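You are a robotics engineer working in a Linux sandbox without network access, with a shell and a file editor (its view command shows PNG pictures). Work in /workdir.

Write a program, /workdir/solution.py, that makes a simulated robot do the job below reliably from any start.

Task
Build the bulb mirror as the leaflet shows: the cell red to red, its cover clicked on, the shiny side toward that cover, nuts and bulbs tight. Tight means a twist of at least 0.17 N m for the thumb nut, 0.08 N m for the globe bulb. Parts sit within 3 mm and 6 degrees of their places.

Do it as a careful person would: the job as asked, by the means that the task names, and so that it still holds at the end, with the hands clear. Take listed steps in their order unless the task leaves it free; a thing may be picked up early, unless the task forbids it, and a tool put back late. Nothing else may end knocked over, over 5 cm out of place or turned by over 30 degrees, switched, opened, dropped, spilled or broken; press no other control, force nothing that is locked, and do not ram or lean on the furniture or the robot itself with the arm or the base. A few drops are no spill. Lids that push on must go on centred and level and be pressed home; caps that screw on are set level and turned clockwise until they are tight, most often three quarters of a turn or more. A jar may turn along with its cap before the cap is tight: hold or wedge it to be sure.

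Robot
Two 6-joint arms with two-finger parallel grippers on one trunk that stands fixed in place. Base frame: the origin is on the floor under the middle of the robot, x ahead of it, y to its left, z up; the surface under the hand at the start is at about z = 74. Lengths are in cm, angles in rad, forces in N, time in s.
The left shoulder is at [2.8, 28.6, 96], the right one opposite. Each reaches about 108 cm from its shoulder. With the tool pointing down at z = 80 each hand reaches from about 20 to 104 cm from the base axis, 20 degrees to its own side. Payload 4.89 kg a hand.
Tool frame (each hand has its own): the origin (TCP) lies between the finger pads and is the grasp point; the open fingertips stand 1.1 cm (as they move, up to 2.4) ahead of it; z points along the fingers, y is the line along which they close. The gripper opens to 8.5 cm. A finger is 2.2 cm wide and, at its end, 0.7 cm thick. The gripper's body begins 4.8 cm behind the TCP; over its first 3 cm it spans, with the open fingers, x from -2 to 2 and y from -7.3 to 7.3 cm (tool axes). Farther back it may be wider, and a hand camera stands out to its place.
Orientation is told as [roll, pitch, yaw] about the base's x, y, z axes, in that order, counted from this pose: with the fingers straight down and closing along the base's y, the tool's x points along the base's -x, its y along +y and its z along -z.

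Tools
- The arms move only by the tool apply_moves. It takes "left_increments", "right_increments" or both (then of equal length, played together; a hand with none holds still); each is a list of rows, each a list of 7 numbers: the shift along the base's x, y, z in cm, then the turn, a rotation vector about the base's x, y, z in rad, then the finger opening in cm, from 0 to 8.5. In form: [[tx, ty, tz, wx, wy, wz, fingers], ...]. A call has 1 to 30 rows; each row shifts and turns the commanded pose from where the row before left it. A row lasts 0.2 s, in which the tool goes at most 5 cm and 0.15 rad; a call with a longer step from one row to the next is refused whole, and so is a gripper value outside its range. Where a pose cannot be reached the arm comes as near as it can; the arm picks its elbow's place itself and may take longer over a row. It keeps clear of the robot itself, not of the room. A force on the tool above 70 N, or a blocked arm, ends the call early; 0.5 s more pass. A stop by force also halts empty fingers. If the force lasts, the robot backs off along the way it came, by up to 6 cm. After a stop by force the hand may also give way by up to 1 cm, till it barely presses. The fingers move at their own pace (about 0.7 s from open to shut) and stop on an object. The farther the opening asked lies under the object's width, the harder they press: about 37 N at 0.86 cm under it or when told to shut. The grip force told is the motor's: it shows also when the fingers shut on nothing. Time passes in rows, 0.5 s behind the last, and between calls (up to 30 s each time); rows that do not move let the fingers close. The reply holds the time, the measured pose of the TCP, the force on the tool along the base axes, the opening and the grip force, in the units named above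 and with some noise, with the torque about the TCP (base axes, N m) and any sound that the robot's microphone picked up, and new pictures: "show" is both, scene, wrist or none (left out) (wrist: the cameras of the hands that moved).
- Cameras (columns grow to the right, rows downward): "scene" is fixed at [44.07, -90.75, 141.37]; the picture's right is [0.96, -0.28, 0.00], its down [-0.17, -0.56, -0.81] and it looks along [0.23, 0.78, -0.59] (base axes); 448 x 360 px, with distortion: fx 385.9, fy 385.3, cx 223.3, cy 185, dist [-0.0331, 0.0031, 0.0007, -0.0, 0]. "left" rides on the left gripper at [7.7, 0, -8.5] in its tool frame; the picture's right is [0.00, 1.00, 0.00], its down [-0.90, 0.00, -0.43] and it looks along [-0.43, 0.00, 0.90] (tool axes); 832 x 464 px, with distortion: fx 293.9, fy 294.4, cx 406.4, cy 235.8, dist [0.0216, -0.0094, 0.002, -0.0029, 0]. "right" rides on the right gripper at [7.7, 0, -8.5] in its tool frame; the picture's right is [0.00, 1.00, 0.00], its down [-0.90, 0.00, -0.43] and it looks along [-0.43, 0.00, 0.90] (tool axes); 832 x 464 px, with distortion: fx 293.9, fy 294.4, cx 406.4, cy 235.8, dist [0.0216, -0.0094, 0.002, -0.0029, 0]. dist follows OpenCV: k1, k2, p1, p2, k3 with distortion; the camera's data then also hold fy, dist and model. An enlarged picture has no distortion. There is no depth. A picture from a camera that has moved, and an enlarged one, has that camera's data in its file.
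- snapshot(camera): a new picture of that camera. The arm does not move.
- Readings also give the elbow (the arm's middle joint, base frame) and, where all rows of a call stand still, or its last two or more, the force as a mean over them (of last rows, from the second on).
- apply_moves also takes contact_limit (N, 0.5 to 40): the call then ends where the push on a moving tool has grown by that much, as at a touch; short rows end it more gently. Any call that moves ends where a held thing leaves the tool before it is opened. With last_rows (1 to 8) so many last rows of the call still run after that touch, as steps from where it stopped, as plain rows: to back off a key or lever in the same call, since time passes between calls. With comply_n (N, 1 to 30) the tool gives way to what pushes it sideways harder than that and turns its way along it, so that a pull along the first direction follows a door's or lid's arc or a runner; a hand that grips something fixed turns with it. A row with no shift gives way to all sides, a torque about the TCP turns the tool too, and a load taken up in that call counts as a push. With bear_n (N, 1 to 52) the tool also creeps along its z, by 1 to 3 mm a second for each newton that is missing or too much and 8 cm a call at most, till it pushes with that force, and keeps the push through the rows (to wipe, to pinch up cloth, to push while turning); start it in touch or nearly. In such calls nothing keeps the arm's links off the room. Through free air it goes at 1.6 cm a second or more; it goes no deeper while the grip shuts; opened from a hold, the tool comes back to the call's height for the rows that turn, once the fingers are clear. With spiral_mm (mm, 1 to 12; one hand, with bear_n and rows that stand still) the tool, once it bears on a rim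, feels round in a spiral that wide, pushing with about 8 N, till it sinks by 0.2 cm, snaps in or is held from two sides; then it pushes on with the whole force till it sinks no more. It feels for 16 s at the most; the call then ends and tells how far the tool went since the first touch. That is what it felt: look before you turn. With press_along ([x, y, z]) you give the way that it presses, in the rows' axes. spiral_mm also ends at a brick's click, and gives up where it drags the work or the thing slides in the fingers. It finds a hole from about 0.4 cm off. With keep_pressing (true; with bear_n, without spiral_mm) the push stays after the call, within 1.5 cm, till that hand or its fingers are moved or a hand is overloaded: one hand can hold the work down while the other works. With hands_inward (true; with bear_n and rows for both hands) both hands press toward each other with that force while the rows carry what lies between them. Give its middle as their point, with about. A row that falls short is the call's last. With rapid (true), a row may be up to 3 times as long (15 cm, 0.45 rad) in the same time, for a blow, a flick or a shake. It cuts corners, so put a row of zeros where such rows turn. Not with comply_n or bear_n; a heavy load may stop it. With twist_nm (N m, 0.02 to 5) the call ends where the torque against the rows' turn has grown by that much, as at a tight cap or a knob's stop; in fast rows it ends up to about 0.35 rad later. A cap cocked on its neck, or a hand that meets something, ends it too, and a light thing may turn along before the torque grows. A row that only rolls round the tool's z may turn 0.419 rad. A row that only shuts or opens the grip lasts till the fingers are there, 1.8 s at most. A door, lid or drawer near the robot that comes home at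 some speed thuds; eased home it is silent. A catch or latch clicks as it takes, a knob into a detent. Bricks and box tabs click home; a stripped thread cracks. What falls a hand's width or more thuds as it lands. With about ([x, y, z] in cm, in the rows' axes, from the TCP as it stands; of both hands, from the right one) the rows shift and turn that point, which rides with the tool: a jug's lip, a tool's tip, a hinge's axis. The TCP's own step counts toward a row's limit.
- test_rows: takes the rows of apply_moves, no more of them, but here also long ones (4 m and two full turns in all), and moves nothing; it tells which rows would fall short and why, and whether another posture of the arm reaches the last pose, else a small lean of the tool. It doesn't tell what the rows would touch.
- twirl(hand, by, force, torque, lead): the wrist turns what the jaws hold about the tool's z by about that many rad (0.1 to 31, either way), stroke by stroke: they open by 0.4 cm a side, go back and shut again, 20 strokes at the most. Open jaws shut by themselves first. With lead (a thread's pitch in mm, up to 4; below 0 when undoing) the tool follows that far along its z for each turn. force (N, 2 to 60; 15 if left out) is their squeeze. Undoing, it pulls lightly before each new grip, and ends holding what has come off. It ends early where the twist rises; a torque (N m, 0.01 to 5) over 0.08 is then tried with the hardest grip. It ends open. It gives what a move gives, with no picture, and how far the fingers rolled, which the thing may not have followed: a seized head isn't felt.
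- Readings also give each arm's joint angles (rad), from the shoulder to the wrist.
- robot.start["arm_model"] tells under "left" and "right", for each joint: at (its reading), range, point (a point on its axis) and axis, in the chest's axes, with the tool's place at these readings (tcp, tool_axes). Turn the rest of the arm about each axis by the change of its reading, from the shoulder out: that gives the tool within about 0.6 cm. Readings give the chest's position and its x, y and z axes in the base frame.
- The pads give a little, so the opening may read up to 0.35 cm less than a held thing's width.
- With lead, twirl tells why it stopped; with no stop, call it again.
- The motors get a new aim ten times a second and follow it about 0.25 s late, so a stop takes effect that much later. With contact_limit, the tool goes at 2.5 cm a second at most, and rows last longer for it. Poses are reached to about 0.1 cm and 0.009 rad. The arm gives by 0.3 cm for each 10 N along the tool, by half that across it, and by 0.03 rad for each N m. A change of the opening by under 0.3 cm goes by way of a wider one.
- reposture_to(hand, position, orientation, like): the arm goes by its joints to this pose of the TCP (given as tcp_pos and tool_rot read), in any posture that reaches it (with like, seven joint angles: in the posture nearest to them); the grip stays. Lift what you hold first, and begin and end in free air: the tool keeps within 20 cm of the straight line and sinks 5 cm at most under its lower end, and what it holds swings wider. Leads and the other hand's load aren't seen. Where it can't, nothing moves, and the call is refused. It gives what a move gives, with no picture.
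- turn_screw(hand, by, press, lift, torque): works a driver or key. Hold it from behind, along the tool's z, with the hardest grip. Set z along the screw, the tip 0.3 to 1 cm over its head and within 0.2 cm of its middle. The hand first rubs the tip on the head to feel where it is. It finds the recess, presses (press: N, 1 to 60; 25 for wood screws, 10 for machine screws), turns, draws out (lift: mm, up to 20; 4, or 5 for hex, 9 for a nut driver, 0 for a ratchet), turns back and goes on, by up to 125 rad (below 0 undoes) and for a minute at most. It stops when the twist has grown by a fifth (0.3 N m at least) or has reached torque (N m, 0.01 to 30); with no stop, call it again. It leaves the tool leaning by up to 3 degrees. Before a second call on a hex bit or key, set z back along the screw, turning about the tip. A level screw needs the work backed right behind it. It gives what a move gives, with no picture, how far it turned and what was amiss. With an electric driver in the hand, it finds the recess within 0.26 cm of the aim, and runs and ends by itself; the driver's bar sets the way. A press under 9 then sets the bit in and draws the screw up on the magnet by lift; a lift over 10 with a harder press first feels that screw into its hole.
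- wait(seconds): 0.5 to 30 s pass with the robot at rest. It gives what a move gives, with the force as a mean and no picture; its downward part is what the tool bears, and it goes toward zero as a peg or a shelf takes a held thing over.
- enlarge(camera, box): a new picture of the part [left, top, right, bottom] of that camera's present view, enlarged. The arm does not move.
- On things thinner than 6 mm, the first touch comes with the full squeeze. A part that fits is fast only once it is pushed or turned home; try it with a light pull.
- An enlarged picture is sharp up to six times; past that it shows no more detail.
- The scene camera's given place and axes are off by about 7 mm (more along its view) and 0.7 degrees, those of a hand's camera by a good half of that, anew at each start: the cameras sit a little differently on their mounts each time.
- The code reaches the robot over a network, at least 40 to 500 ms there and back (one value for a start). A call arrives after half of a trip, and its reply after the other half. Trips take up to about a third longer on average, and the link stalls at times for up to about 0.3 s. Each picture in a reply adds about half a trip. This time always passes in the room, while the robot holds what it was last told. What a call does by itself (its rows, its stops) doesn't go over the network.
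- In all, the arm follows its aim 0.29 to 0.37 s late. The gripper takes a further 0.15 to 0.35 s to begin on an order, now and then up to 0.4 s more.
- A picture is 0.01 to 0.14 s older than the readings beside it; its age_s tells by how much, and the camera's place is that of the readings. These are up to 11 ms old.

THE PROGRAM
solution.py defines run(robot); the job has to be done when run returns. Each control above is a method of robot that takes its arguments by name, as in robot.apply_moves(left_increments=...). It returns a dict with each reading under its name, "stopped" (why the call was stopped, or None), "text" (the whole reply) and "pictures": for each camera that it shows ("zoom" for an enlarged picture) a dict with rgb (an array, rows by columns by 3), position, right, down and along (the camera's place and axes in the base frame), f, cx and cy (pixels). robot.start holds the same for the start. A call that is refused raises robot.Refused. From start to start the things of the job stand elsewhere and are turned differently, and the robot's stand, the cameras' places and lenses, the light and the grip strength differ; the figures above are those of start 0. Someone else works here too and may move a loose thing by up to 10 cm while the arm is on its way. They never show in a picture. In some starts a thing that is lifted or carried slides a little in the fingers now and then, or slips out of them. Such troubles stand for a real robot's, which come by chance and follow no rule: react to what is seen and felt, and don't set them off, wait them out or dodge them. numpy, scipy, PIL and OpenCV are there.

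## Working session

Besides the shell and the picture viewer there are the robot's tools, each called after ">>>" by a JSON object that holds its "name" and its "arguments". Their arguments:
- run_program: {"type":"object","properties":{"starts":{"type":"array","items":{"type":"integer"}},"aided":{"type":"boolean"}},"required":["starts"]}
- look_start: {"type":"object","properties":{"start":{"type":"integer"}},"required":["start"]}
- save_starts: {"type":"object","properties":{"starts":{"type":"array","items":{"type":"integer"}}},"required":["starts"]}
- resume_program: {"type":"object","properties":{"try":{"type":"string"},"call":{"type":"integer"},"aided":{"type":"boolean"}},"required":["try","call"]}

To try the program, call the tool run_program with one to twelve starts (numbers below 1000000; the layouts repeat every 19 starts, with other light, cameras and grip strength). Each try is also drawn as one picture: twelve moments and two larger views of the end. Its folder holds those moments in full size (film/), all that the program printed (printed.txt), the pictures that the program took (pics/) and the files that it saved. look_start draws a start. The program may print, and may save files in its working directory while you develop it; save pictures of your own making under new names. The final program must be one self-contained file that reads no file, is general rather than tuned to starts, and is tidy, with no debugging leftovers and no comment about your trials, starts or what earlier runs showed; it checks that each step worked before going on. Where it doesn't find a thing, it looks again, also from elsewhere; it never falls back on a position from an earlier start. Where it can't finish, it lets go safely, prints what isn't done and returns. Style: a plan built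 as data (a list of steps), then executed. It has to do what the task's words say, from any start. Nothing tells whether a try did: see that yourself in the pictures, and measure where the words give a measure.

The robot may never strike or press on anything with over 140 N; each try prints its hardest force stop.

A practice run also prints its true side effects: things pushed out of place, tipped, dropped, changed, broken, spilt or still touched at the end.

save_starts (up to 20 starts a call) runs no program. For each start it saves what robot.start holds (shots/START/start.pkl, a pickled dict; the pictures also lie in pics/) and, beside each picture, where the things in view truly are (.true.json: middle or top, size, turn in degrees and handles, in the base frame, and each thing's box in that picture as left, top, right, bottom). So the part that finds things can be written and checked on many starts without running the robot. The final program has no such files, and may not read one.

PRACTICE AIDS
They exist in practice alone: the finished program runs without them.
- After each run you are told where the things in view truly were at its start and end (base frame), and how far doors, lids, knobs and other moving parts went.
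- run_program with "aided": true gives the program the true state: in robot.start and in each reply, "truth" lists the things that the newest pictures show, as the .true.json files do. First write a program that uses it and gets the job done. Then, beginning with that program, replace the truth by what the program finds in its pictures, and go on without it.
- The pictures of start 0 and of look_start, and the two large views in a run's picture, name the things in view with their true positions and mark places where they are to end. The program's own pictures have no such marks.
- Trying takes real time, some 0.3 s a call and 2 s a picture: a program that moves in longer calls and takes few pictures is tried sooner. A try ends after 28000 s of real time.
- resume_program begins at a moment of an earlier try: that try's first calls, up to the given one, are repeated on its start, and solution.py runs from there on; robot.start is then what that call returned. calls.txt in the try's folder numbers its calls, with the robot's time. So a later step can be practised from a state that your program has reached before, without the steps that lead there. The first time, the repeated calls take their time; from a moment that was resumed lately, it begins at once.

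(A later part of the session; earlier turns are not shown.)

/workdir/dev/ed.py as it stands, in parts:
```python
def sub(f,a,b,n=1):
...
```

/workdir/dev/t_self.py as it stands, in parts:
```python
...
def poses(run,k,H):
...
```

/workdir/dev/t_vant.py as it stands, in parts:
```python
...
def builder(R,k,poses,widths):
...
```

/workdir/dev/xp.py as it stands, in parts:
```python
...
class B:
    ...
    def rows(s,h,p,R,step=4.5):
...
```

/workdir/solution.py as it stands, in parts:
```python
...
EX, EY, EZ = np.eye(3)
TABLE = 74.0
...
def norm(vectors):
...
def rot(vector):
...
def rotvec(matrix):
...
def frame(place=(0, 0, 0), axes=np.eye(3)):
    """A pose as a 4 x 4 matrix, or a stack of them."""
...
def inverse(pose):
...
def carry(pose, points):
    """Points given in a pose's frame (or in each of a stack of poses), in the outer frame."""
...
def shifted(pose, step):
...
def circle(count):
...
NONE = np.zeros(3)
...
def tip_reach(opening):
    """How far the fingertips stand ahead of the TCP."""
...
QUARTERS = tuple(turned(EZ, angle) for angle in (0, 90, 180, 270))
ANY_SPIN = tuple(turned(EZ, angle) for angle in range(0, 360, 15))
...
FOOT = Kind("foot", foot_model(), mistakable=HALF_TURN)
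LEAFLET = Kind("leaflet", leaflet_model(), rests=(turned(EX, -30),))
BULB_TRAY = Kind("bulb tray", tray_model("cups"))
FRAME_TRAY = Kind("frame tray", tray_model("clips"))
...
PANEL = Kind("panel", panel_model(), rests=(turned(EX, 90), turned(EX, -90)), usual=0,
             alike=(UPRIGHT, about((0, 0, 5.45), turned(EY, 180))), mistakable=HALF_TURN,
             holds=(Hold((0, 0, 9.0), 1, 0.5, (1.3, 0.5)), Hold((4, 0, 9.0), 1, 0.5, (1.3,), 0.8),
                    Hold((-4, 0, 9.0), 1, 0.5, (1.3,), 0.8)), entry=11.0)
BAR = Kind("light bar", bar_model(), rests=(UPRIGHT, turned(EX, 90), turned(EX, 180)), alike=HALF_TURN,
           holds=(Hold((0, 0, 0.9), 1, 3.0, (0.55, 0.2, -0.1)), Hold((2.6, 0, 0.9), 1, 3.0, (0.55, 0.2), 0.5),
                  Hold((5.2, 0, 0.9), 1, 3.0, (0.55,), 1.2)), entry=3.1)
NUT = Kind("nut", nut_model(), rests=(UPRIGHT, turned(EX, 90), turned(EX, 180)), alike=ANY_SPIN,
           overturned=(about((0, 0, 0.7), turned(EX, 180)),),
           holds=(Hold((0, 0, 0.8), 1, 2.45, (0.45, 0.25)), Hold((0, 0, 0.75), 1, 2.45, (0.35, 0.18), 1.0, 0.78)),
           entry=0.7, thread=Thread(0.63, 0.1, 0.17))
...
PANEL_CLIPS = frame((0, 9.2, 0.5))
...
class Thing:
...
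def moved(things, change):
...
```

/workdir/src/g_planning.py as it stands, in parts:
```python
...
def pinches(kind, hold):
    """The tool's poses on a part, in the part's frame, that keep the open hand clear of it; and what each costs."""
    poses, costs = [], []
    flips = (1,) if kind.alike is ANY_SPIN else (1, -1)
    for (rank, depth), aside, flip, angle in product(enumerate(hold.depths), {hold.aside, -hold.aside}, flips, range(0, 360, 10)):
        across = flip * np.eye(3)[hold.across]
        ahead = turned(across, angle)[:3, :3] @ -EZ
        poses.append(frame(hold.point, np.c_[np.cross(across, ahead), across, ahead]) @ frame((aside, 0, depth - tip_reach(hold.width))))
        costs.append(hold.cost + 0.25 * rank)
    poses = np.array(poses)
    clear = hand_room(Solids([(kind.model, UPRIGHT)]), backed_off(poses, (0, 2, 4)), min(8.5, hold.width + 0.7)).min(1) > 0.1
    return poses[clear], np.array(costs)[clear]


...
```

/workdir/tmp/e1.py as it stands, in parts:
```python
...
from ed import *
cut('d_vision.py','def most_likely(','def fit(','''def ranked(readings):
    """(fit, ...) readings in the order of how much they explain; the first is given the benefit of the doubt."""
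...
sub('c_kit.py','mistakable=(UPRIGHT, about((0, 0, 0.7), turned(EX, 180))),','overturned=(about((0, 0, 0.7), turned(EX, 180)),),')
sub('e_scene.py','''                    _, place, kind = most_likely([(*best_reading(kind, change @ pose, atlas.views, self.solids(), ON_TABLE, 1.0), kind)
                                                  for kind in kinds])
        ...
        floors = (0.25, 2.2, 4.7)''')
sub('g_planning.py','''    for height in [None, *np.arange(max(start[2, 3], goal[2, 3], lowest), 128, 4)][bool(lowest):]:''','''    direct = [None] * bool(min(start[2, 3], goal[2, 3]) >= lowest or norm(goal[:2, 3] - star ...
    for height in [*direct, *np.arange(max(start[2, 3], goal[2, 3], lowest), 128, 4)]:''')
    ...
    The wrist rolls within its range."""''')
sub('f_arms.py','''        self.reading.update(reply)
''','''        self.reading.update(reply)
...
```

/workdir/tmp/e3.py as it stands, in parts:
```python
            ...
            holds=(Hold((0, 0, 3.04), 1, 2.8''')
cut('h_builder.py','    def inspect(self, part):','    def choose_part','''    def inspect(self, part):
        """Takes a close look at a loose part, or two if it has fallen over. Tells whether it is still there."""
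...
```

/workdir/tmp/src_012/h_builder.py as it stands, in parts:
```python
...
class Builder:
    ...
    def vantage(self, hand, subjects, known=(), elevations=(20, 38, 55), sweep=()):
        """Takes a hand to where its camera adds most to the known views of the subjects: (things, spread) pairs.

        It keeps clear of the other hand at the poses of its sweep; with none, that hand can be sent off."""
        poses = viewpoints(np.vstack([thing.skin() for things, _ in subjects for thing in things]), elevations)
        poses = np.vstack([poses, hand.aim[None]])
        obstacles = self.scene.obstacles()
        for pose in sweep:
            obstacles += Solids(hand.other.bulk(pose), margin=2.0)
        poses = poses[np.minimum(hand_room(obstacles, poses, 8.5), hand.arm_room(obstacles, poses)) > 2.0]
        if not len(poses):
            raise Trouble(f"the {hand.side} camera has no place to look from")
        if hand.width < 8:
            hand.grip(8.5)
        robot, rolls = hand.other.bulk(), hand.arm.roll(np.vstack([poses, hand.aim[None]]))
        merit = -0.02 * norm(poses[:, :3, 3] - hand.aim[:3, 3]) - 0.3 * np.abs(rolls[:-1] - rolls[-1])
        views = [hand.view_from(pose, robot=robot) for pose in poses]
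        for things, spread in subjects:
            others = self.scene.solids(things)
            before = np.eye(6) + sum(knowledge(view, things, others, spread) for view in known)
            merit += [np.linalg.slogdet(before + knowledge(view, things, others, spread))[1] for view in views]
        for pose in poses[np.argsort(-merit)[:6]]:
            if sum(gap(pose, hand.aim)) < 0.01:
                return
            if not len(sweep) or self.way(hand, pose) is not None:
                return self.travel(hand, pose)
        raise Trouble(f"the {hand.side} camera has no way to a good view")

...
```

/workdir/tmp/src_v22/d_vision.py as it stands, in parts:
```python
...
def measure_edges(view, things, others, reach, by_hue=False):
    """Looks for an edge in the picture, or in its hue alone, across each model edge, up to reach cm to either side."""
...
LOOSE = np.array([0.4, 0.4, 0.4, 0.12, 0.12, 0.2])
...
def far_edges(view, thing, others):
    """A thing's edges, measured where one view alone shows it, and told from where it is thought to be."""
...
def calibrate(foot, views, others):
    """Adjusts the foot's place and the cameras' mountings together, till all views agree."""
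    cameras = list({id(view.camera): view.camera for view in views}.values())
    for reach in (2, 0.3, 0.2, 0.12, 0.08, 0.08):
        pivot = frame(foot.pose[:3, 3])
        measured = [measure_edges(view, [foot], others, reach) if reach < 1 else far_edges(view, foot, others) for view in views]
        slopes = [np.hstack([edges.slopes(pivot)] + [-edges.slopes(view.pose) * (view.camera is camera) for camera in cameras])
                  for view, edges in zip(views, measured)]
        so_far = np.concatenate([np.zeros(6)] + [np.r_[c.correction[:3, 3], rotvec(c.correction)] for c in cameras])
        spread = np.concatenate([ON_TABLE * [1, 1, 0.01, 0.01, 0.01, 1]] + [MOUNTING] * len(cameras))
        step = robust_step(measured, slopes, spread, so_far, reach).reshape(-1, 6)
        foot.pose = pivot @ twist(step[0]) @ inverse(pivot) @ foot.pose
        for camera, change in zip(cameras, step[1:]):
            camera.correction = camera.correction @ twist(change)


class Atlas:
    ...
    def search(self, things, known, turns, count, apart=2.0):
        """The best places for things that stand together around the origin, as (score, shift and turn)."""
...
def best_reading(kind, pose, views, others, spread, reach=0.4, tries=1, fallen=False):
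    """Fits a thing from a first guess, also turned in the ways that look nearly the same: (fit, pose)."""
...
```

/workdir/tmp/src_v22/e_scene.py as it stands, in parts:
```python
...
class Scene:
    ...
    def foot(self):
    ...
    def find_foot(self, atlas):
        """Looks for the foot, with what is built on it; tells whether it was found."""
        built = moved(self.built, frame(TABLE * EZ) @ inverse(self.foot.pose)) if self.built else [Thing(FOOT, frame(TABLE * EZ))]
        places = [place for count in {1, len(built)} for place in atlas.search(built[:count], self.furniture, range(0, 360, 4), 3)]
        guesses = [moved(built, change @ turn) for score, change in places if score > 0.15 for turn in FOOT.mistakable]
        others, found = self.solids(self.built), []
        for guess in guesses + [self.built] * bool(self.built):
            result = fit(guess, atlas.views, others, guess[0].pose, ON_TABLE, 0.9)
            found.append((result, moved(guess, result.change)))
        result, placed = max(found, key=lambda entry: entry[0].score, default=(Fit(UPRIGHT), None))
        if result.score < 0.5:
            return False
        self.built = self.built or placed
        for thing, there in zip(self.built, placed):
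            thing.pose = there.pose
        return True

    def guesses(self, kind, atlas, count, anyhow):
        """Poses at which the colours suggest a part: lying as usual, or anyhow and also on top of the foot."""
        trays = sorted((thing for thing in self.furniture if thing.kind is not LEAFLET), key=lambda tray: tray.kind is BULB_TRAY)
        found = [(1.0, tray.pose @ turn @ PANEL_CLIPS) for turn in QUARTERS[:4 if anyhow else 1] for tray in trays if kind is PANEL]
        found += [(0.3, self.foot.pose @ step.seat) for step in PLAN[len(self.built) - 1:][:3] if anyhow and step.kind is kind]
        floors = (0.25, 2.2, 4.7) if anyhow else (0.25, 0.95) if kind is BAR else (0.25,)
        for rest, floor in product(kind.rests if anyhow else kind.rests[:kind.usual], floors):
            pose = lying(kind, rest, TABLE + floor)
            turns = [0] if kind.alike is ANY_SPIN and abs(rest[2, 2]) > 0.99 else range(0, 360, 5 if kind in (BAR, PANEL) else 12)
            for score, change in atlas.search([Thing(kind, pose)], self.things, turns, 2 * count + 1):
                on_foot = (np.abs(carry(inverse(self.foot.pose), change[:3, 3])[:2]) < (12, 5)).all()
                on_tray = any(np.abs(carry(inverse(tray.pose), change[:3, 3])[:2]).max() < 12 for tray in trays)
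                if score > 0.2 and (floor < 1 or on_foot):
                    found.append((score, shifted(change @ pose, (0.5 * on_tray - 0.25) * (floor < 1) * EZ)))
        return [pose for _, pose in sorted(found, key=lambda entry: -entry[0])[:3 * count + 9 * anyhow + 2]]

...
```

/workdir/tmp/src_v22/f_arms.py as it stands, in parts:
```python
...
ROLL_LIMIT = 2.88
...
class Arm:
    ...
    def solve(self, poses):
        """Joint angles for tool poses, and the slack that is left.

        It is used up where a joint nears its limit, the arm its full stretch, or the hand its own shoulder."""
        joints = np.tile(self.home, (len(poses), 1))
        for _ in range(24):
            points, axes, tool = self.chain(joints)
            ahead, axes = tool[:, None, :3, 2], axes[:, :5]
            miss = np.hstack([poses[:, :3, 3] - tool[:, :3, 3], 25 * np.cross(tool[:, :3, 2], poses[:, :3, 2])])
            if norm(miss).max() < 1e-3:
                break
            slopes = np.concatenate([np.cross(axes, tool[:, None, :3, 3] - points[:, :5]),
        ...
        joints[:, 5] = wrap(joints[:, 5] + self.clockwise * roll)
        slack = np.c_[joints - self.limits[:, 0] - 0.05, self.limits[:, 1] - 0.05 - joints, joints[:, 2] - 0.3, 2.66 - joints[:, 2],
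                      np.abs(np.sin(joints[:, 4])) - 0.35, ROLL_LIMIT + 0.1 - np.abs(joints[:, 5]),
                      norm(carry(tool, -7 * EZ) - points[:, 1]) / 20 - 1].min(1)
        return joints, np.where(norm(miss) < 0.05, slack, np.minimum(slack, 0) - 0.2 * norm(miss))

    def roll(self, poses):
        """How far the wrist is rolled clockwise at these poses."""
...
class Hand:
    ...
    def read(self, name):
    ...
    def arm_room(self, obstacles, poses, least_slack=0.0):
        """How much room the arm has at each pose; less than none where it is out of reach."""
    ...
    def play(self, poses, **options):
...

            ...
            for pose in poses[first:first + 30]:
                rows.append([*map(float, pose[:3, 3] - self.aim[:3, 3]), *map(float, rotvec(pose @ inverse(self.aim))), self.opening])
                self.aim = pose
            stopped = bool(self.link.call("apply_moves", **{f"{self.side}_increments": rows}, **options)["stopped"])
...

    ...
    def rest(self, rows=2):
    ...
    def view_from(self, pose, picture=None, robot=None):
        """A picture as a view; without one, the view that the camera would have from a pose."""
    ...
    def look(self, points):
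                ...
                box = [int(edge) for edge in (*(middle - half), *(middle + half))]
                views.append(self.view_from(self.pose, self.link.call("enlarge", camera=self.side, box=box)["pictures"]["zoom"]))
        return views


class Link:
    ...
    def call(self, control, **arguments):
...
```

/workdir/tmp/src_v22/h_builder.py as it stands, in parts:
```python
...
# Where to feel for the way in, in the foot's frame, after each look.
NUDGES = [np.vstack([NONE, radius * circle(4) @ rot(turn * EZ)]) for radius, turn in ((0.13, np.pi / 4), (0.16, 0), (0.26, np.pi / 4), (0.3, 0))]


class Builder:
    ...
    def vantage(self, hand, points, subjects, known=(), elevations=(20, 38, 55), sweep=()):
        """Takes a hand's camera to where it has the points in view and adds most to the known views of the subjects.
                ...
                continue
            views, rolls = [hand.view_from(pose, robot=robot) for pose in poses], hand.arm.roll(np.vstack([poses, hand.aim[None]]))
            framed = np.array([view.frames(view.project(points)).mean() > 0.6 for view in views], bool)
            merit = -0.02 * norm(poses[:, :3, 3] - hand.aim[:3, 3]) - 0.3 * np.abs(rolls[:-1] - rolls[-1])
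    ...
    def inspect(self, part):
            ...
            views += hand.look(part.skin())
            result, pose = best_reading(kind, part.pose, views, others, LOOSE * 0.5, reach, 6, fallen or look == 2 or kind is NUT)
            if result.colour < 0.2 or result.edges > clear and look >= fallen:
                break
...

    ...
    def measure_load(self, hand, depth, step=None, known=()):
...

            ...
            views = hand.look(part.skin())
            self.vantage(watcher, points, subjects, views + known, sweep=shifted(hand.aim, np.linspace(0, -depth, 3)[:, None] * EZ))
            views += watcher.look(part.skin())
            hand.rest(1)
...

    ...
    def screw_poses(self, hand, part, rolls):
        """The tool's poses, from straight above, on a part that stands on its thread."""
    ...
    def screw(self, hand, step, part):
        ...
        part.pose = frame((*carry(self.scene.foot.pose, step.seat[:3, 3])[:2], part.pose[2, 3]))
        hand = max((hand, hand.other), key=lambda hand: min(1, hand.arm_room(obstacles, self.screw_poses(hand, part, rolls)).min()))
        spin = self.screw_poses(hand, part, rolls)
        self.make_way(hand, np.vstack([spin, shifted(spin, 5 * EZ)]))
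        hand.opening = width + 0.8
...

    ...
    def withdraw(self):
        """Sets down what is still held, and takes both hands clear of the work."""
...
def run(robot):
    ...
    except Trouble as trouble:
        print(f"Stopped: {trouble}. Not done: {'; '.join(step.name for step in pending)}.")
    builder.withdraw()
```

```bash
cd /workdir/dev; python - <<'E'
from ed import *
s=open('/workdir/src/d_vision.py').read(); open('/workdir/src/d_vision.py','w').write(s.rstrip()+'\n\n\n')
sub('d_vision.py','''        measured = [measure_edges(view, [foot], others, reach) if reach < 1 else far_edges(view, foot, others) for view in views]
''','''        measured = [measure_edges(view, [foot], others, reach) if reach < 1 else far_edges(view, foot, others)
                    for view in views]
''')
sub('e_scene.py','''        built = moved(self.built, frame(TABLE * EZ) @ inverse(self.foot.pose)) if self.built else [Thing(FOOT, frame(TABLE * EZ))]
        places = [place for count in {1, len(built)} for place in atlas.search(built[:count], self.furniture, range(0, 360, 4), 3)]
''','''        origin = frame(TABLE * EZ)
        built = moved(self.built, origin @ inverse(self.foot.pose)) if self.built else [Thing(FOOT, origin)]
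        places = [place for count in {1, len(built)}
                  for place in atlas.search(built[:count], self.furniture, range(0, 360, 4), 3)]
''')
sub('e_scene.py','''        trays = sorted((thing for thing in self.furniture if thing.kind is not LEAFLET), key=lambda tray: tray.kind is BULB_TRAY)
        found = [(1.0, tray.pose @ turn @ PANEL_CLIPS) for turn in QUARTERS[:4 if anyhow else 1] for tray in trays if kind is PANEL]
''','''        trays = [thing for sort in (FRAME_TRAY, BULB_TRAY) for thing in self.furniture if thing.kind is sort]
        found = [(1.0, tray.pose @ turn @ PANEL_CLIPS)
                 for turn in QUARTERS[:4 if anyhow else 1] for tray in trays if kind is PANEL]
''')
sub('e_scene.py','''            turns = [0] if kind.alike is ANY_SPIN and abs(rest[2, 2]) > 0.99 else range(0, 360, 5 if kind in (BAR, PANEL) else 12)
''','''            round_from_above = kind.alike is ANY_SPIN and abs(rest[2, 2]) > 0.99
            turns = [0] if round_from_above else range(0, 360, 5 if kind in (BAR, PANEL) else 12)
''')
sub('f_arms.py','''        slack = np.c_[joints - self.limits[:, 0] - 0.05, self.limits[:, 1] - 0.05 - joints, joints[:, 2] - 0.3, 2.66 - joints[:, 2],
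                      np.abs(np.sin(joints[:, 4])) - 0.35, ROLL_LIMIT + 0.1 - np.abs(joints[:, 5]),
                      norm(carry(tool, -7 * EZ) - points[:, 1]) / 20 - 1].min(1)
''','''        slack = np.c_[joints - self.limits[:, 0] - 0.05, self.limits[:, 1] - 0.05 - joints,
                      joints[:, 2] - 0.3, 2.66 - joints[:, 2],
                      np.abs(np.sin(joints[:, 4])) - 0.35, ROLL_LIMIT + 0.1 - np.abs(joints[:, 5]),
                      norm(carry(tool, -7 * EZ) - points[:, 1]) / 20 - 1].min(1)
''')
sub('f_arms.py','''                rows.append([*map(float, pose[:3, 3] - self.aim[:3, 3]), *map(float, rotvec(pose @ inverse(self.aim))), self.opening])
''','''                rows.append(np.r_[pose[:3, 3] - self.aim[:3, 3], rotvec(pose @ inverse(self.aim)), self.opening].tolist())
''')
sub('f_arms.py','''                views.append(self.view_from(self.pose, self.link.call("enlarge", camera=self.side, box=box)["pictures"]["zoom"]))
''','''                picture = self.link.call("enlarge", camera=self.side, box=box)["pictures"]["zoom"]
                views.append(self.view_from(self.pose, picture))
''')
sub('g_planning.py','''    flips = (1,) if kind.alike is ANY_SPIN else (1, -1)
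    for (rank, depth), aside, flip, angle in product(enumerate(hold.depths), {hold.aside, -hold.aside}, flips, range(0, 360, 10)):
''','''    asides, flips = {hold.aside, -hold.aside}, (1,) if kind.alike is ANY_SPIN else (1, -1)
    for (rank, depth), aside, flip, angle in product(enumerate(hold.depths), asides, flips, range(0, 360, 10)):
''')
sub('g_planning.py','''        poses.append(frame(hold.point, np.c_[np.cross(across, ahead), across, ahead]) @ frame((aside, 0, depth - tip_reach(hold.width))))
''','''        axes = np.c_[np.cross(across, ahead), across, ahead]
        poses.append(frame(hold.point, axes) @ frame((aside, 0, depth - tip_reach(hold.width))))
''')
sub('h_builder.py','''NUDGES = [np.vstack([NONE, radius * circle(4) @ rot(turn * EZ)]) for radius, turn in ((0.13, np.pi / 4), (0.16, 0), (0.26, np.pi / 4), (0.3, 0))]
''','''NUDGES = [np.vstack([NONE, radius * circle(4) @ rot(turn * EZ)])
          for radius, turn in ((0.13, np.pi / 4), (0.16, 0), (0.26, np.pi / 4), (0.3, 0))]
''')
sub('h_builder.py','''            views, rolls = [hand.view_from(pose, robot=robot) for pose in poses], hand.arm.roll(np.vstack([poses, hand.aim[None]]))
''','''            views = [hand.view_from(pose, robot=robot) for pose in poses]
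            rolls = hand.arm.roll(np.vstack([poses, hand.aim[None]]))
''')
sub('h_builder.py','''            result, pose = best_reading(kind, part.pose, views, others, LOOSE * 0.5, reach, 6, fallen or look == 2 or kind is NUT)
''','''            anyhow = fallen or look == 2 or kind is NUT
            result, pose = best_reading(kind, part.pose, views, others, LOOSE * 0.5, reach, 6, anyhow)
''')
sub('h_builder.py','''            self.vantage(watcher, points, subjects, views + known, sweep=shifted(hand.aim, np.linspace(0, -depth, 3)[:, None] * EZ))
''','''            sweep = shifted(hand.aim, np.linspace(0, -depth, 3)[:, None] * EZ)
            self.vantage(watcher, points, subjects, views + known, sweep=sweep)
''')
sub('h_builder.py','''        hand = max((hand, hand.other), key=lambda hand: min(1, hand.arm_room(obstacles, self.screw_poses(hand, part, rolls)).min()))
''','''        hand = max((hand, hand.other),
                   key=lambda hand: min(1, hand.arm_room(obstacles, self.screw_poses(hand, part, rolls)).min()))
''')
sub('h_builder.py','''{'; '.join(step.name for step in pending)}.")
    builder.withdraw()''','''{'; '.join(step.name for step in pending)}.")
    finally:
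        builder.withdraw()''')
E
export OMP_NUM_THREADS=1 OPENBLAS_NUM_THREADS=1; python fake.py 4 2>&1 | grep -v "regrip\|  grasp" | cut -c1-200; cd ..; python dev/build.py; cp -r src tmp/src_v23; tail -16 solution.py
```

```text
===== 4 15
end t=1166 calls 605 pics 176 cpu 55
2249 lines
                except Trouble as trouble:
                    print(f"At clearing the {hand.side} hand: {trouble}.")


def run(robot):
    builder, pending = Builder(robot), list(PLAN)
    try:
        builder.prepare(PLAN)
        for step in PLAN:
            builder.perform(step)
            pending.remove(step)
            print(f"Done: {step.name}.")
    except Trouble as trouble:
        print(f"Stopped: {trouble}. Not done: {'; '.join(step.name for step in pending)}.")
    finally:
        builder.withdraw()
```

>>> {"name": "run_program", "arguments": {"starts": [76,77,78,79,80,81,82,83,84,85,103,104], "aided": false}}

```text
start 76: the program ran to its end; ended at 1306 s after 634 calls; force stops 0; side effects: none; picture: runs/028_start76/film.png
truly, at the start (base frame, cm): mirror foot middle [78.2, -7.2, 82.2], turned -81.0 degrees; grooved post middle [70.4, 29.6, 80.0], turned 176.0 degrees; grooved post middle [69.4, 15.6, 80.0], turned 176.0 degrees; mirror panel middle [77.3, 22.0, 79.9], turned -94.0 degrees; light bar middle [73.8, 38.4, 76.0], turned 7.0 degrees; battery cell middle [61.9, -30.0, 75.4], turned -90.0 degrees; battery cover middle [67.3, -42.9, 75.7], turned 64.0 degrees; thumb nut middle [83.5, -23.7, 74.6], turned -27.0 degrees; thumb nut middle [53.7, -39.6, 74.6], turned -7.0 degrees; globe bulb middle [62.1, -3.0, 76.2], turned -156.0 degrees; globe bulb middle [63.2, -15.2, 76.2], turned -21.0 degrees; globe bulb middle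 [78.5, -54.1, 76.2], turned 57.0 degrees; bulb tray middle [68.5, -36.0, 75.0], turned -90.0 degrees; frame tray middle [68.1, 22.7, 75.7], turned -94.0 degrees
truly, at the end (base frame, cm): mirror foot middle [78.2, -7.2, 82.2], turned -82.0 degrees; grooved post middle [78.8, 2.7, 81.7], turned -83.0 degrees; grooved post middle [81.6, -16.6, 81.7], turned 100.0 degrees; mirror panel middle [80.1, -7.0, 81.6], turned -82.0 degrees; light bar middle [80.1, -7.0, 88.8], turned -82.0 degrees; battery cell middle [75.8, -7.6, 77.3], turned -82.0 degrees; battery cover middle [75.8, -7.6, 77.5], turned 98.0 degrees; thumb nut middle [81.6, -16.8, 89.6], turned -45.0 degrees; thumb nut middle [78.7, 3.0, 89.6], turned 29.0 degrees; globe bulb middle [80.1, -7.0, 91.3], turned -158.0 degrees; globe bulb middle [80.9, -12.1, 91.3], turned 35.0 degrees; globe bulb middle [79.4, -1.8, 91.3], turned 144.0 degrees; bulb tray middle [68.6, -36.0, 75.0], turned -90.0 degrees; frame tray middle [68.1, 22.7, 75.7], turned -94.0 degrees
Done: the cell, red end to the red plate.
Done: the cover.
Done: the first post, groove inward.
Done: the second post, groove inward.
Done: the panel, shiny side to the cover.
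Done: the light bar.
Done: the first nut.
Done: the second nut.
Done: the middle bulb.
Done: the second bulb.
Done: the third bulb.

start 77: the program ran to its end; ended at 1442 s after 668 calls; force stops 0; side effects: none; picture: runs/028_start77/film.png
truly, at the start (base frame, cm): mirror foot middle [64.8, 2.1, 82.2], turned -154.0 degrees; grooved post middle [71.8, 34.2, 80.0], turned -177.0 degrees; grooved post middle [72.5, 20.3, 80.0], turned -177.0 degrees; mirror panel middle [79.5, 27.6, 79.9], turned -87.0 degrees; light bar middle [59.9, 27.1, 76.7], turned -63.0 degrees; battery cell middle [63.2, -18.2, 75.4], turned -85.0 degrees; battery cover middle [52.6, -22.1, 75.2], turned 111.0 degrees; thumb nut middle [53.6, -36.6, 74.6], turned -124.0 degrees; thumb nut middle [60.4, -26.6, 75.1], turned -99.0 degrees; globe bulb middle [59.7, -36.4, 77.1], turned -20.0 degrees; globe bulb middle [75.2, -13.6, 76.7], turned -4.0 degrees; globe bulb middle [81.6, 0.1, 76.2], turned -92.0 degrees; frame tray middle [70.4, 27.2, 75.7], turned -87.0 degrees; bulb tray middle [70.3, -23.6, 75.0], turned -85.0 degrees; mirror leaflet middle [95.8, -2.2, 87.3], turned -87.0 degrees
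truly, at the end (base frame, cm): mirror foot middle [64.7, 2.0, 82.2], turned -155.0 degrees; grooved post middle [74.4, 4.3, 81.7], turned -155.0 degrees; grooved post middle [56.7, -4.0, 81.7], turned 25.0 degrees; mirror panel middle [65.5, 0.1, 81.6], turned -155.0 degrees; light bar middle [65.6, 0.1, 88.8], turned -155.0 degrees; battery cover middle [63.7, 4.2, 77.5], turned -155.0 degrees; thumb nut middle [74.6, 4.4, 89.6], turned -113.0 degrees; thumb nut middle [56.5, -4.1, 89.6], turned -87.0 degrees; globe bulb middle [60.9, -2.1, 91.3], turned 24.0 degrees; globe bulb middle [65.6, 0.1, 91.3], turned -5.0 degrees; globe bulb middle [70.3, 2.3, 91.3], turned 27.0 degrees; frame tray middle [70.4, 27.2, 75.7], turned -87.0 degrees; bulb tray middle [70.4, -23.6, 75.0], turned -85.0 degrees
Done: the cell, red end to the red plate.
Done: the cover.
Done: the first post, groove inward.
Done: the second post, groove inward.
Done: the panel, shiny side to the cover.
Done: the light bar.
Done: the first nut.
Done: the second nut.
At the middle bulb: the bulb is not where it was.
Done: the middle bulb.
Done: the second bulb.
The bulb is looked for anew.
Done: the third bulb.

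start 78: the program ran to its end; ended at 1368 s after 645 calls; force stops 0; side effects: none; picture: runs/028_start78/film.png
truly, at the start (base frame, cm): mirror foot middle [60.5, 7.0, 82.2], turned -90.0 degrees; grooved post middle [62.9, 44.7, 80.0], turned 176.0 degrees; grooved post middle [62.0, 30.8, 80.0], turned 176.0 degrees; mirror panel middle [69.8, 37.3, 79.9], turned -94.0 degrees; light bar middle [50.7, 35.5, 76.7], turned -90.0 degrees; battery cell middle [53.0, -17.8, 75.4], turned -96.0 degrees; battery cover middle [46.7, -3.6, 75.2], turned -29.0 degrees; thumb nut middle [68.7, -12.2, 74.9], turned 70.0 degrees; thumb nut middle [61.8, -7.5, 74.6], turned 84.0 degrees; globe bulb middle [51.2, 8.9, 76.2], turned -116.0 degrees; globe bulb middle [67.7, -20.6, 76.7], turned -86.0 degrees; globe bulb middle [68.8, -1.2, 76.2], turned -175.0 degrees; frame tray middle [60.6, 37.9, 75.7], turned -94.0 degrees; bulb tray middle [59.0, -24.4, 75.0], turned -96.0 degrees; mirror leaflet middle [84.7, 4.8, 87.3], turned -90.0 degrees
truly, at the end (base frame, cm): mirror foot middle [60.6, 6.7, 82.2], turned -91.0 degrees; grooved post middle [62.8, 16.4, 81.7], turned -91.0 degrees; grooved post middle [62.4, -3.1, 81.7], turned 89.0 degrees; mirror panel middle [62.6, 6.7, 81.6], turned -91.0 degrees; light bar middle [62.6, 6.6, 88.8], turned -91.0 degrees; battery cell middle [58.2, 6.7, 77.3], turned -91.0 degrees; battery cover middle [58.2, 6.7, 77.5], turned -91.0 degrees; thumb nut middle [62.7, 16.7, 89.6], turned 59.0 degrees; thumb nut middle [62.4, -3.3, 89.6], turned 48.0 degrees; globe bulb middle [62.5, 1.4, 91.3], turned -157.0 degrees; globe bulb middle [62.7, 11.8, 91.3], turned -38.0 degrees; globe bulb middle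 [62.6, 6.6, 91.3], turned -157.0 degrees; frame tray middle [60.6, 37.9, 75.7], turned -94.0 degrees; bulb tray middle [59.1, -24.4, 75.0], turned -96.0 degrees
Done: the cell, red end to the red plate.
Done: the cover.
Done: the first post, groove inward.
Done: the second post, groove inward.
Done: the panel, shiny side to the cover.
Done: the light bar.
Done: the first nut.
Done: the second nut.
Done: the middle bulb.
Done: the second bulb.
Done: the third bulb.

start 79: the program ran to its end; ended at 1586 s after 711 calls; force stops 0; side effects: none; picture: runs/028_start79/film.png
truly, at the start (base frame, cm): mirror foot middle [56.1, -10.3, 82.2], turned 94.0 degrees; grooved post middle [52.0, 28.8, 80.0], turned 173.0 degrees; grooved post middle [50.2, 15.0, 80.0], turned 173.0 degrees; mirror panel middle [58.4, 20.9, 79.9], turned -97.0 degrees; light bar middle [38.2, 13.5, 76.7], turned 69.0 degrees; battery cell middle [41.9, -30.0, 75.4], turned -90.0 degrees; battery cover middle [45.4, -53.8, 75.2], turned -87.0 degrees; thumb nut middle [58.9, -33.4, 75.1], turned 12.0 degrees; thumb nut middle [39.4, -50.8, 74.6], turned -177.0 degrees; globe bulb middle [31.6, -16.8, 76.2], turned -176.0 degrees; globe bulb middle [78.0, -35.8, 76.2], turned 173.0 degrees; globe bulb middle [64.1, -42.0, 76.2], turned 110.0 degrees; mirror leaflet middle [75.4, -4.9, 87.3], turned -92.0 degrees; frame tray middle [49.3, 22.1, 75.7], turned -97.0 degrees; bulb tray middle [48.5, -36.0, 75.0], turned -90.0 degrees
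truly, at the end (base frame, cm): mirror foot middle [55.9, -10.5, 82.2], turned 94.0 degrees; grooved post middle [54.7, -20.5, 81.7], turned 94.0 degrees; grooved post middle [53.1, -0.9, 81.7], turned -86.0 degrees; mirror panel middle [53.9, -10.7, 81.6], turned 95.0 degrees; light bar middle [53.9, -10.6, 88.8], turned 95.0 degrees; battery cover middle [58.3, -10.3, 77.5], turned -85.0 degrees; thumb nut middle [53.1, -0.7, 89.6], turned 24.0 degrees; thumb nut middle [54.7, -20.6, 89.6], turned -167.0 degrees; globe bulb middle [53.9, -10.6, 91.3], turned -151.0 degrees; globe bulb middle [53.5, -5.4, 91.3], turned -117.0 degrees; globe bulb middle [54.3, -15.8, 91.3], turned -169.0 degrees; bulb tray middle [48.5, -36.0, 75.0], turned -90.0 degrees; frame tray middle [49.3, 22.1, 75.7], turned -97.0 degrees
Done: the cell, red end to the red plate.
Done: the cover.
Done: the first post, groove inward.
Done: the second post, groove inward.
Done: the panel, shiny side to the cover.
Done: the light bar.
Done: the first nut.
The nut stopped 1.2 cm short of its seat.
Done: the second nut.
Done: the middle bulb.
At the second bulb: the fingers did not close on the bulb as they should.
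Done: the second bulb.
The bulb is looked for anew.
Done: the third bulb.

start 80: the program ran to its end; ended at 1394 s after 659 calls; force stops 0; side effects: none; picture: runs/028_start80/film.png
truly, at the start (base frame, cm): mirror foot middle [61.2, 1.8, 82.2], turned -93.0 degrees; grooved post middle [60.2, 35.6, 80.0], turned 176.0 degrees; grooved post middle [59.1, 21.7, 80.0], turned 176.0 degrees; mirror panel middle [67.0, 28.1, 79.9], turned -94.0 degrees; light bar middle [46.7, 21.2, 76.7], turned 59.0 degrees; battery cell middle [51.9, -20.0, 75.4], turned -90.0 degrees; battery cover middle [54.3, -30.3, 75.7], turned 123.0 degrees; thumb nut middle [52.0, -7.0, 74.6], turned 7.0 degrees; thumb nut middle [66.7, -29.6, 75.1], turned 169.0 degrees; globe bulb middle [47.3, 0.9, 76.2], turned -65.0 degrees; globe bulb middle [63.1, -24.2, 76.7], turned -77.0 degrees; globe bulb middle [71.5, -16.2, 76.2], turned 100.0 degrees; bulb tray middle [58.5, -26.0, 75.0], turned -90.0 degrees; frame tray middle [57.9, 28.8, 75.7], turned -94.0 degrees; mirror leaflet middle [85.8, -1.3, 87.3], turned -86.0 degrees
truly, at the end (base frame, cm): mirror foot middle [61.1, 1.7, 82.2], turned -92.0 degrees; grooved post middle [63.5, 11.5, 81.7], turned -92.0 degrees; grooved post middle [62.7, -8.2, 81.7], turned 87.0 degrees; mirror panel middle [63.2, 1.7, 81.6], turned -92.0 degrees; light bar middle [63.1, 1.7, 88.8], turned 88.0 degrees; battery cell middle [58.7, 1.8, 77.3], turned -92.0 degrees; battery cover middle [58.7, 1.8, 77.5], turned 88.0 degrees; thumb nut middle [62.7, -8.3, 89.6], turned 7.0 degrees; thumb nut middle [63.5, 11.6, 89.6], turned 168.0 degrees; globe bulb middle [63.1, 1.7, 91.3], turned -47.0 degrees; globe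 bulb middle [63.3, 6.9, 91.3], turned -15.0 degrees; globe bulb middle [62.9, -3.5, 91.3], turned 147.0 degrees; frame tray middle [57.9, 28.8, 75.7], turned -94.0 degrees; bulb tray middle [58.5, -26.0, 75.0], turned -90.0 degrees
Done: the cell, red end to the red plate.
Done: the cover.
Done: the first post, groove inward.
Done: the second post, groove inward.
Done: the panel, shiny side to the cover.
Done: the light bar.
Done: the first nut.
Done: the second nut.
Done: the middle bulb.
Done: the second bulb.
Done: the third bulb.

start 81: the program ran to its end; ended at 1410 s after 659 calls; force stops 0; side effects: none; picture: runs/028_start81/film.png
truly, at the start (base frame, cm): mirror foot middle [56.6, 5.8, 82.2], turned -95.0 degrees; grooved post middle [57.3, 41.7, 80.0], turned 176.0 degrees; grooved post middle [56.4, 27.8, 80.0], turned 176.0 degrees; mirror panel middle [64.2, 34.3, 79.9], turned -94.0 degrees; light bar middle [41.8, 28.7, 76.4], turned -65.0 degrees; battery cell middle [46.9, -15.0, 75.4], turned -90.0 degrees; battery cover middle [67.4, -8.4, 75.2], turned -78.0 degrees; thumb nut middle [39.4, -21.5, 74.6], turned 12.0 degrees; thumb nut middle [46.6, 5.6, 74.6], turned 4.0 degrees; globe bulb middle [58.0, -19.6, 76.7], turned 172.0 degrees; globe bulb middle [39.9, -3.9, 76.2], turned -172.0 degrees; globe bulb middle [73.7, -21.0, 76.2], turned -146.0 degrees; frame tray middle [55.1, 34.9, 75.7], turned -94.0 degrees; bulb tray middle [53.5, -21.0, 75.0], turned -90.0 degrees; mirror leaflet middle [81.0, 7.0, 87.3], turned -90.0 degrees
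truly, at the end (base frame, cm): mirror foot middle [56.7, 5.9, 82.2], turned -95.0 degrees; grooved post middle [59.6, 15.5, 81.7], turned -95.0 degrees; grooved post middle [58.0, -4.1, 81.7], turned 85.0 degrees; mirror panel middle [58.8, 5.6, 81.6], turned -95.0 degrees; light bar middle [58.7, 5.6, 88.8], turned -95.0 degrees; battery cell middle [54.4, 6.1, 77.3], turned -95.0 degrees; battery cover middle [54.3, 6.1, 77.5], turned -95.0 degrees; thumb nut middle [59.6, 15.7, 89.6], turned 25.0 degrees; thumb nut middle [57.9, -4.3, 89.6], turned -28.0 degrees; globe bulb middle [58.3, 0.5, 91.3], turned -159.0 degrees; globe bulb middle [58.7, 5.6, 91.3], turned -170.0 degrees; globe bulb middle [59.2, 10.8, 91.3], turned -95.0 degrees; frame tray middle [55.1, 34.9, 75.7], turned -94.0 degrees; bulb tray middle [53.5, -21.0, 75.0], turned -90.0 degrees
Done: the cell, red end to the red plate.
Done: the cover.
Done: the first post, groove inward.
Done: the second post, groove inward.
Done: the panel, shiny side to the cover.
Done: the light bar.
Done: the first nut.
Done: the second nut.
Done: the middle bulb.
Done: the second bulb.
Done: the third bulb.

start 82: the program ran to its end; ended at 1554 s after 716 calls; force stops 0; side effects: none; picture: runs/028_start82/film.png
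truly, at the start (base frame, cm): mirror foot middle [42.5, 5.7, 82.2], turned 174.0 degrees; grooved post middle [48.3, 39.6, 80.0], turned -171.0 degrees; grooved post middle [50.4, 25.8, 80.0], turned -171.0 degrees; mirror panel middle [56.7, 33.8, 79.9], turned -81.0 degrees; light bar middle [41.3, 47.2, 75.6], turned -160.0 degrees; battery cell middle [41.9, -20.0, 75.4], turned -90.0 degrees; battery cover middle [39.7, -30.6, 75.7], turned -89.0 degrees; thumb nut middle [57.9, -4.0, 74.6], turned 174.0 degrees; thumb nut middle [37.4, -5.4, 74.6], turned 174.0 degrees; globe bulb middle [53.1, -13.2, 76.2], turned 54.0 degrees; globe bulb middle [48.6, -27.3, 76.7], turned 64.0 degrees; globe bulb middle [66.5, -41.8, 76.2], turned -144.0 degrees; mirror leaflet middle [75.0, -5.1, 87.3], turned -85.0 degrees; frame tray middle [47.6, 32.4, 75.7], turned -81.0 degrees; bulb tray middle [48.5, -26.0, 75.0], turned -90.0 degrees
truly, at the end (base frame, cm): mirror foot middle [42.3, 5.7, 82.2], turned 174.0 degrees; grooved post middle [51.8, 2.6, 81.7], turned 173.0 degrees; grooved post middle [32.3, 4.8, 81.7], turned -6.0 degrees; mirror panel middle [42.0, 3.8, 81.6], turned 174.0 degrees; light bar middle [42.1, 3.6, 88.8], turned 174.0 degrees; battery cover middle [42.6, 8.1, 77.5], turned -6.0 degrees; thumb nut middle [52.1, 2.6, 89.6], turned 164.0 degrees; thumb nut middle [32.2, 4.8, 89.6], turned 151.0 degrees; globe bulb middle [42.1, 3.6, 91.3], turned 83.0 degrees; globe bulb middle [37.0, 4.2, 91.3], turned 79.0 degrees; globe bulb middle [47.3, 3.0, 91.3], turned -164.0 degrees; frame tray middle [47.6, 32.4, 75.7], turned -81.0 degrees; bulb tray middle [48.5, -26.0, 75.0], turned -90.0 degrees
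Done: the cell, red end to the red plate.
The cover stopped 0.5 cm short of its seat.
The cover stopped 0.4 cm short of its seat.
Done: the cover.
Done: the first post, groove inward.
Done: the second post, groove inward.
Done: the panel, shiny side to the cover.
Done: the light bar.
Done: the first nut.
Done: the second nut.
Done: the middle bulb.
Done: the second bulb.
At the third bulb: the bulb is not where it was.
The bulb is looked for anew.
Done: the third bulb.

start 83: the program ran to its end; ended at 1346 s after 644 calls; force stops 0; side effects: none; picture: runs/028_start83/film.png
truly, at the start (base frame, cm): mirror foot middle [61.3, 14.1, 82.2], turned -58.0 degrees; grooved post middle [71.0, 49.8, 80.0], turned -173.0 degrees; grooved post middle [72.8, 35.9, 80.0], turned -173.0 degrees; mirror panel middle [79.2, 43.8, 79.9], turned -83.0 degrees; light bar middle [73.8, 57.6, 75.6], turned 180.0 degrees; battery cell middle [61.9, -10.0, 75.4], turned -90.0 degrees; battery cover middle [52.7, -11.3, 75.2], turned 65.0 degrees; thumb nut middle [81.6, 13.5, 74.6], turned 56.0 degrees; thumb nut middle [61.2, -26.6, 75.2], turned -149.0 degrees; globe bulb middle [94.0, -18.1, 76.2], turned 3.0 degrees; globe bulb middle [79.2, 7.7, 76.2], turned -61.0 degrees; globe bulb middle [76.0, -31.1, 76.2], turned -2.0 degrees; bulb tray middle [68.5, -16.0, 75.0], turned -90.0 degrees; frame tray middle [70.1, 42.6, 75.7], turned -83.0 degrees
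truly, at the end (base frame, cm): mirror foot middle [61.3, 14.0, 82.2], turned -57.0 degrees; grooved post middle [57.6, 23.4, 81.7], turned -57.0 degrees; grooved post middle [68.3, 6.9, 81.7], turned 123.0 degrees; mirror panel middle [63.0, 15.2, 81.6], turned -57.0 degrees; light bar middle [63.0, 15.1, 88.8], turned 123.0 degrees; battery cell middle [59.3, 12.7, 77.4], turned -57.0 degrees; battery cover middle [59.3, 12.7, 77.5], turned 123.0 degrees; thumb nut middle [68.4, 6.7, 89.6], turned 20.0 degrees; thumb nut middle [57.5, 23.5, 89.6], turned -139.0 degrees; globe bulb middle [65.8, 10.8, 91.3], turned 88.0 degrees; globe bulb middle [63.0, 15.1, 91.3], turned -49.0 degrees; globe bulb middle [60.2, 19.5, 91.3], turned 96.0 degrees; frame tray middle [70.1, 42.6, 75.7], turned -83.0 degrees
Done: the cell, red end to the red plate.
Done: the cover.
Done: the first post, groove inward.
Done: the second post, groove inward.
Done: the panel, shiny side to the cover.
Done: the light bar.
Done: the first nut.
Done: the second nut.
Done: the middle bulb.
Done: the second bulb.
Done: the third bulb.

start 84: the simulator could not run this start; take another

start 85: the program ran to its end; ended at 1532 s after 663 calls; force stops 0; side effects: none; picture: runs/028_start85/film.png
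truly, at the start (base frame, cm): mirror foot middle [53.7, 3.3, 82.2], turned 159.0 degrees; grooved post middle [62.3, 44.5, 80.0], turned -180.0 degrees; grooved post middle [62.4, 30.5, 80.0], turned -180.0 degrees; mirror panel middle [69.8, 37.6, 79.9], turned -90.0 degrees; light bar middle [61.7, 17.3, 75.6], turned -167.0 degrees; battery cell middle [51.9, -15.0, 75.4], turned -90.0 degrees; battery cover middle [57.8, -23.4, 75.7], turned -30.0 degrees; thumb nut middle [71.2, 9.4, 74.6], turned 34.0 degrees; thumb nut middle [42.9, -22.0, 74.6], turned -151.0 degrees; globe bulb middle [76.1, -21.0, 76.2], turned -87.0 degrees; globe bulb middle [57.1, -30.6, 76.7], turned 23.0 degrees; globe bulb middle [58.6, -38.6, 76.2], turned 176.0 degrees; bulb tray middle [58.5, -21.0, 75.0], turned -90.0 degrees; mirror leaflet middle [86.3, 10.9, 87.3], turned -92.0 degrees; frame tray middle [60.6, 37.5, 75.7], turned -90.0 degrees
truly, at the end (base frame, cm): mirror foot middle [53.5, 3.2, 82.2], turned 159.0 degrees; grooved post middle [62.0, -2.2, 81.7], turned 159.0 degrees; grooved post middle [43.6, 4.9, 81.7], turned -21.0 degrees; mirror panel middle [52.8, 1.4, 81.6], turned 159.0 degrees; light bar middle [52.7, 1.4, 88.8], turned 159.0 degrees; battery cell middle [54.3, 5.5, 77.3], turned 159.0 degrees; battery cover middle [54.3, 5.5, 77.5], turned -21.0 degrees; thumb nut middle [62.1, -2.2, 89.6], turned 0.0 degrees; thumb nut middle [43.4, 4.9, 89.6], turned -167.0 degrees; globe bulb middle [47.9, 3.2, 91.3], turned -76.0 degrees; globe bulb middle [52.7, 1.4, 91.3], turned 68.0 degrees; globe bulb middle [57.6, -0.4, 91.3], turned -170.0 degrees; frame tray middle [60.6, 37.5, 75.7], turned -90.0 degrees; bulb tray middle [58.5, -21.0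, 75.0], turned -90.0 degrees
Done: the cell, red end to the red plate.
Done: the cover.
Done: the first post, groove inward.
Done: the second post, groove inward.
Done: the panel, shiny side to the cover.
Done: the light bar.
Done: the first nut.
Done: the second nut.
Done: the middle bulb.
Done: the second bulb.
Done: the third bulb.

start 103: the program ran to its end; ended at 1486 s after 668 calls; force stops 0; side effects: none; picture: runs/028_start103/film.png
truly, at the start (base frame, cm): mirror foot middle [64.8, 0.3, 82.2], turned -75.0 degrees; grooved post middle [60.5, 39.6, 80.0], turned -174.0 degrees; grooved post middle [62.0, 25.7, 80.0], turned -174.0 degrees; mirror panel middle [68.6, 33.4, 79.9], turned -84.0 degrees; light bar middle [52.4, 16.5, 76.4], turned -90.0 degrees; battery cell middle [51.9, -20.0, 75.4], turned -90.0 degrees; battery cover middle [42.6, -33.0, 75.2], turned -95.0 degrees; thumb nut middle [46.1, -7.2, 74.6], turned -2.0 degrees; thumb nut middle [55.3, -42.4, 74.6], turned 40.0 degrees; globe bulb middle [81.5, -34.4, 75.2], turned -96.0 degrees; globe bulb middle [59.8, -27.1, 76.7], turned 5.0 degrees; globe bulb middle [43.2, -23.8, 76.2], turned -32.0 degrees; bulb tray middle [58.5, -26.0, 75.0], turned -90.0 degrees; frame tray middle [59.4, 32.4, 75.7], turned -84.0 degrees; mirror leaflet middle [86.1, 6.7, 87.3], turned -95.0 degrees
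truly, at the end (base frame, cm): mirror foot middle [64.8, 0.4, 82.2], turned -75.0 degrees; grooved post middle [64.3, 10.5, 81.7], turned -76.0 degrees; grooved post middle [69.3, -8.5, 81.7], turned 105.0 degrees; mirror panel middle [66.8, 1.0, 81.6], turned -75.0 degrees; light bar middle [66.7, 0.9, 88.8], turned -75.0 degrees; battery cell middle [62.5, -0.2, 77.3], turned -75.0 degrees; battery cover middle [62.5, -0.2, 77.5], turned -75.0 degrees; thumb nut middle [69.3, -8.7, 89.6], turned 2.0 degrees; thumb nut middle [64.2, 10.6, 89.6], turned 88.0 degrees; globe bulb middle [65.4, 5.9, 91.3], turned 2.0 degrees; globe bulb middle [66.7, 0.9, 91.3], turned 40.0 degrees; globe bulb middle [68.1, -4.2, 91.3], turned -127.0 degrees; frame tray middle [59.4, 32.4, 75.7], turned -84.0 degrees; bulb tray middle [58.6, -26.0, 75.0], turned -90.0 degrees
Done: the cell, red end to the red plate.
At the cover: the fingers cannot get at the cover.
At the cover: the fingers cannot get at the cover.
The cover is looked for anew.
Done: the cover.
Done: the first post, groove inward.
Done: the second post, groove inward.
Done: the panel, shiny side to the cover.
Done: the light bar.
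Done: the first nut.
Done: the second nut.
Done: the middle bulb.
Done: the second bulb.
Done: the third bulb.

start 104: the program ran to its end; ended at 1518 s after 705 calls; force stops 0; side effects: none; picture: runs/028_start104/film.png
truly, at the start (base frame, cm): mirror foot middle [53.7, 3.3, 82.2], turned 159.0 degrees; grooved post middle [62.3, 44.6, 80.0], turned -180.0 degrees; grooved post middle [62.4, 30.6, 80.0], turned -180.0 degrees; mirror panel middle [69.7, 37.6, 79.9], turned -90.0 degrees; light bar middle [61.7, 17.3, 75.6], turned -167.0 degrees; battery cell middle [51.9, -15.0, 75.4], turned -90.0 degrees; battery cover middle [57.8, -23.4, 75.7], turned -30.0 degrees; thumb nut middle [71.2, 9.4, 74.6], turned 34.0 degrees; thumb nut middle [42.9, -22.0, 74.6], turned -151.0 degrees; globe bulb middle [76.1, -20.9, 76.2], turned -87.0 degrees; globe bulb middle [57.1, -30.6, 76.7], turned 23.0 degrees; globe bulb middle [58.6, -38.6, 76.2], turned 176.0 degrees; frame tray middle [60.5, 37.6, 75.7], turned -90.0 degrees; bulb tray middle [58.5, -21.0, 75.0], turned -90.0 degrees; mirror leaflet middle [86.3, 10.9, 87.3], turned -92.0 degrees
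truly, at the end (base frame, cm): mirror foot middle [53.7, 3.5, 82.2], turned 159.0 degrees; grooved post middle [62.1, -1.8, 81.7], turned 159.0 degrees; grooved post middle [43.8, 5.2, 81.7], turned -21.0 degrees; mirror panel middle [52.9, 1.7, 81.6], turned 159.0 degrees; light bar middle [53.0, 1.6, 88.8], turned 159.0 degrees; battery cover middle [54.6, 5.7, 77.5], turned -21.0 degrees; thumb nut middle [62.3, -2.0, 89.6], turned -4.0 degrees; thumb nut middle [43.7, 5.2, 89.6], turned -169.0 degrees; globe bulb middle [53.0, 1.6, 91.3], turned -56.0 degrees; globe bulb middle [57.9, -0.3, 91.3], turned 25.0 degrees; globe bulb middle [48.2, 3.4, 91.3], turned -152.0 degrees; frame tray middle [60.5, 37.6, 75.7], turned -90.0 degrees; bulb tray middle [58.6, -21.0, 75.0], turned -90.0 degrees
Done: the cell, red end to the red plate.
Done: the cover.
Done: the first post, groove inward.
Done: the second post, groove inward.
Done: the panel, shiny side to the cover.
Done: the light bar.
Done: the first nut.
Done: the second nut.
Done: the middle bulb.
At the second bulb: the bulb is not where it was.
Done: the second bulb.
The bulb is looked for anew.
Done: the third bulb.
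```

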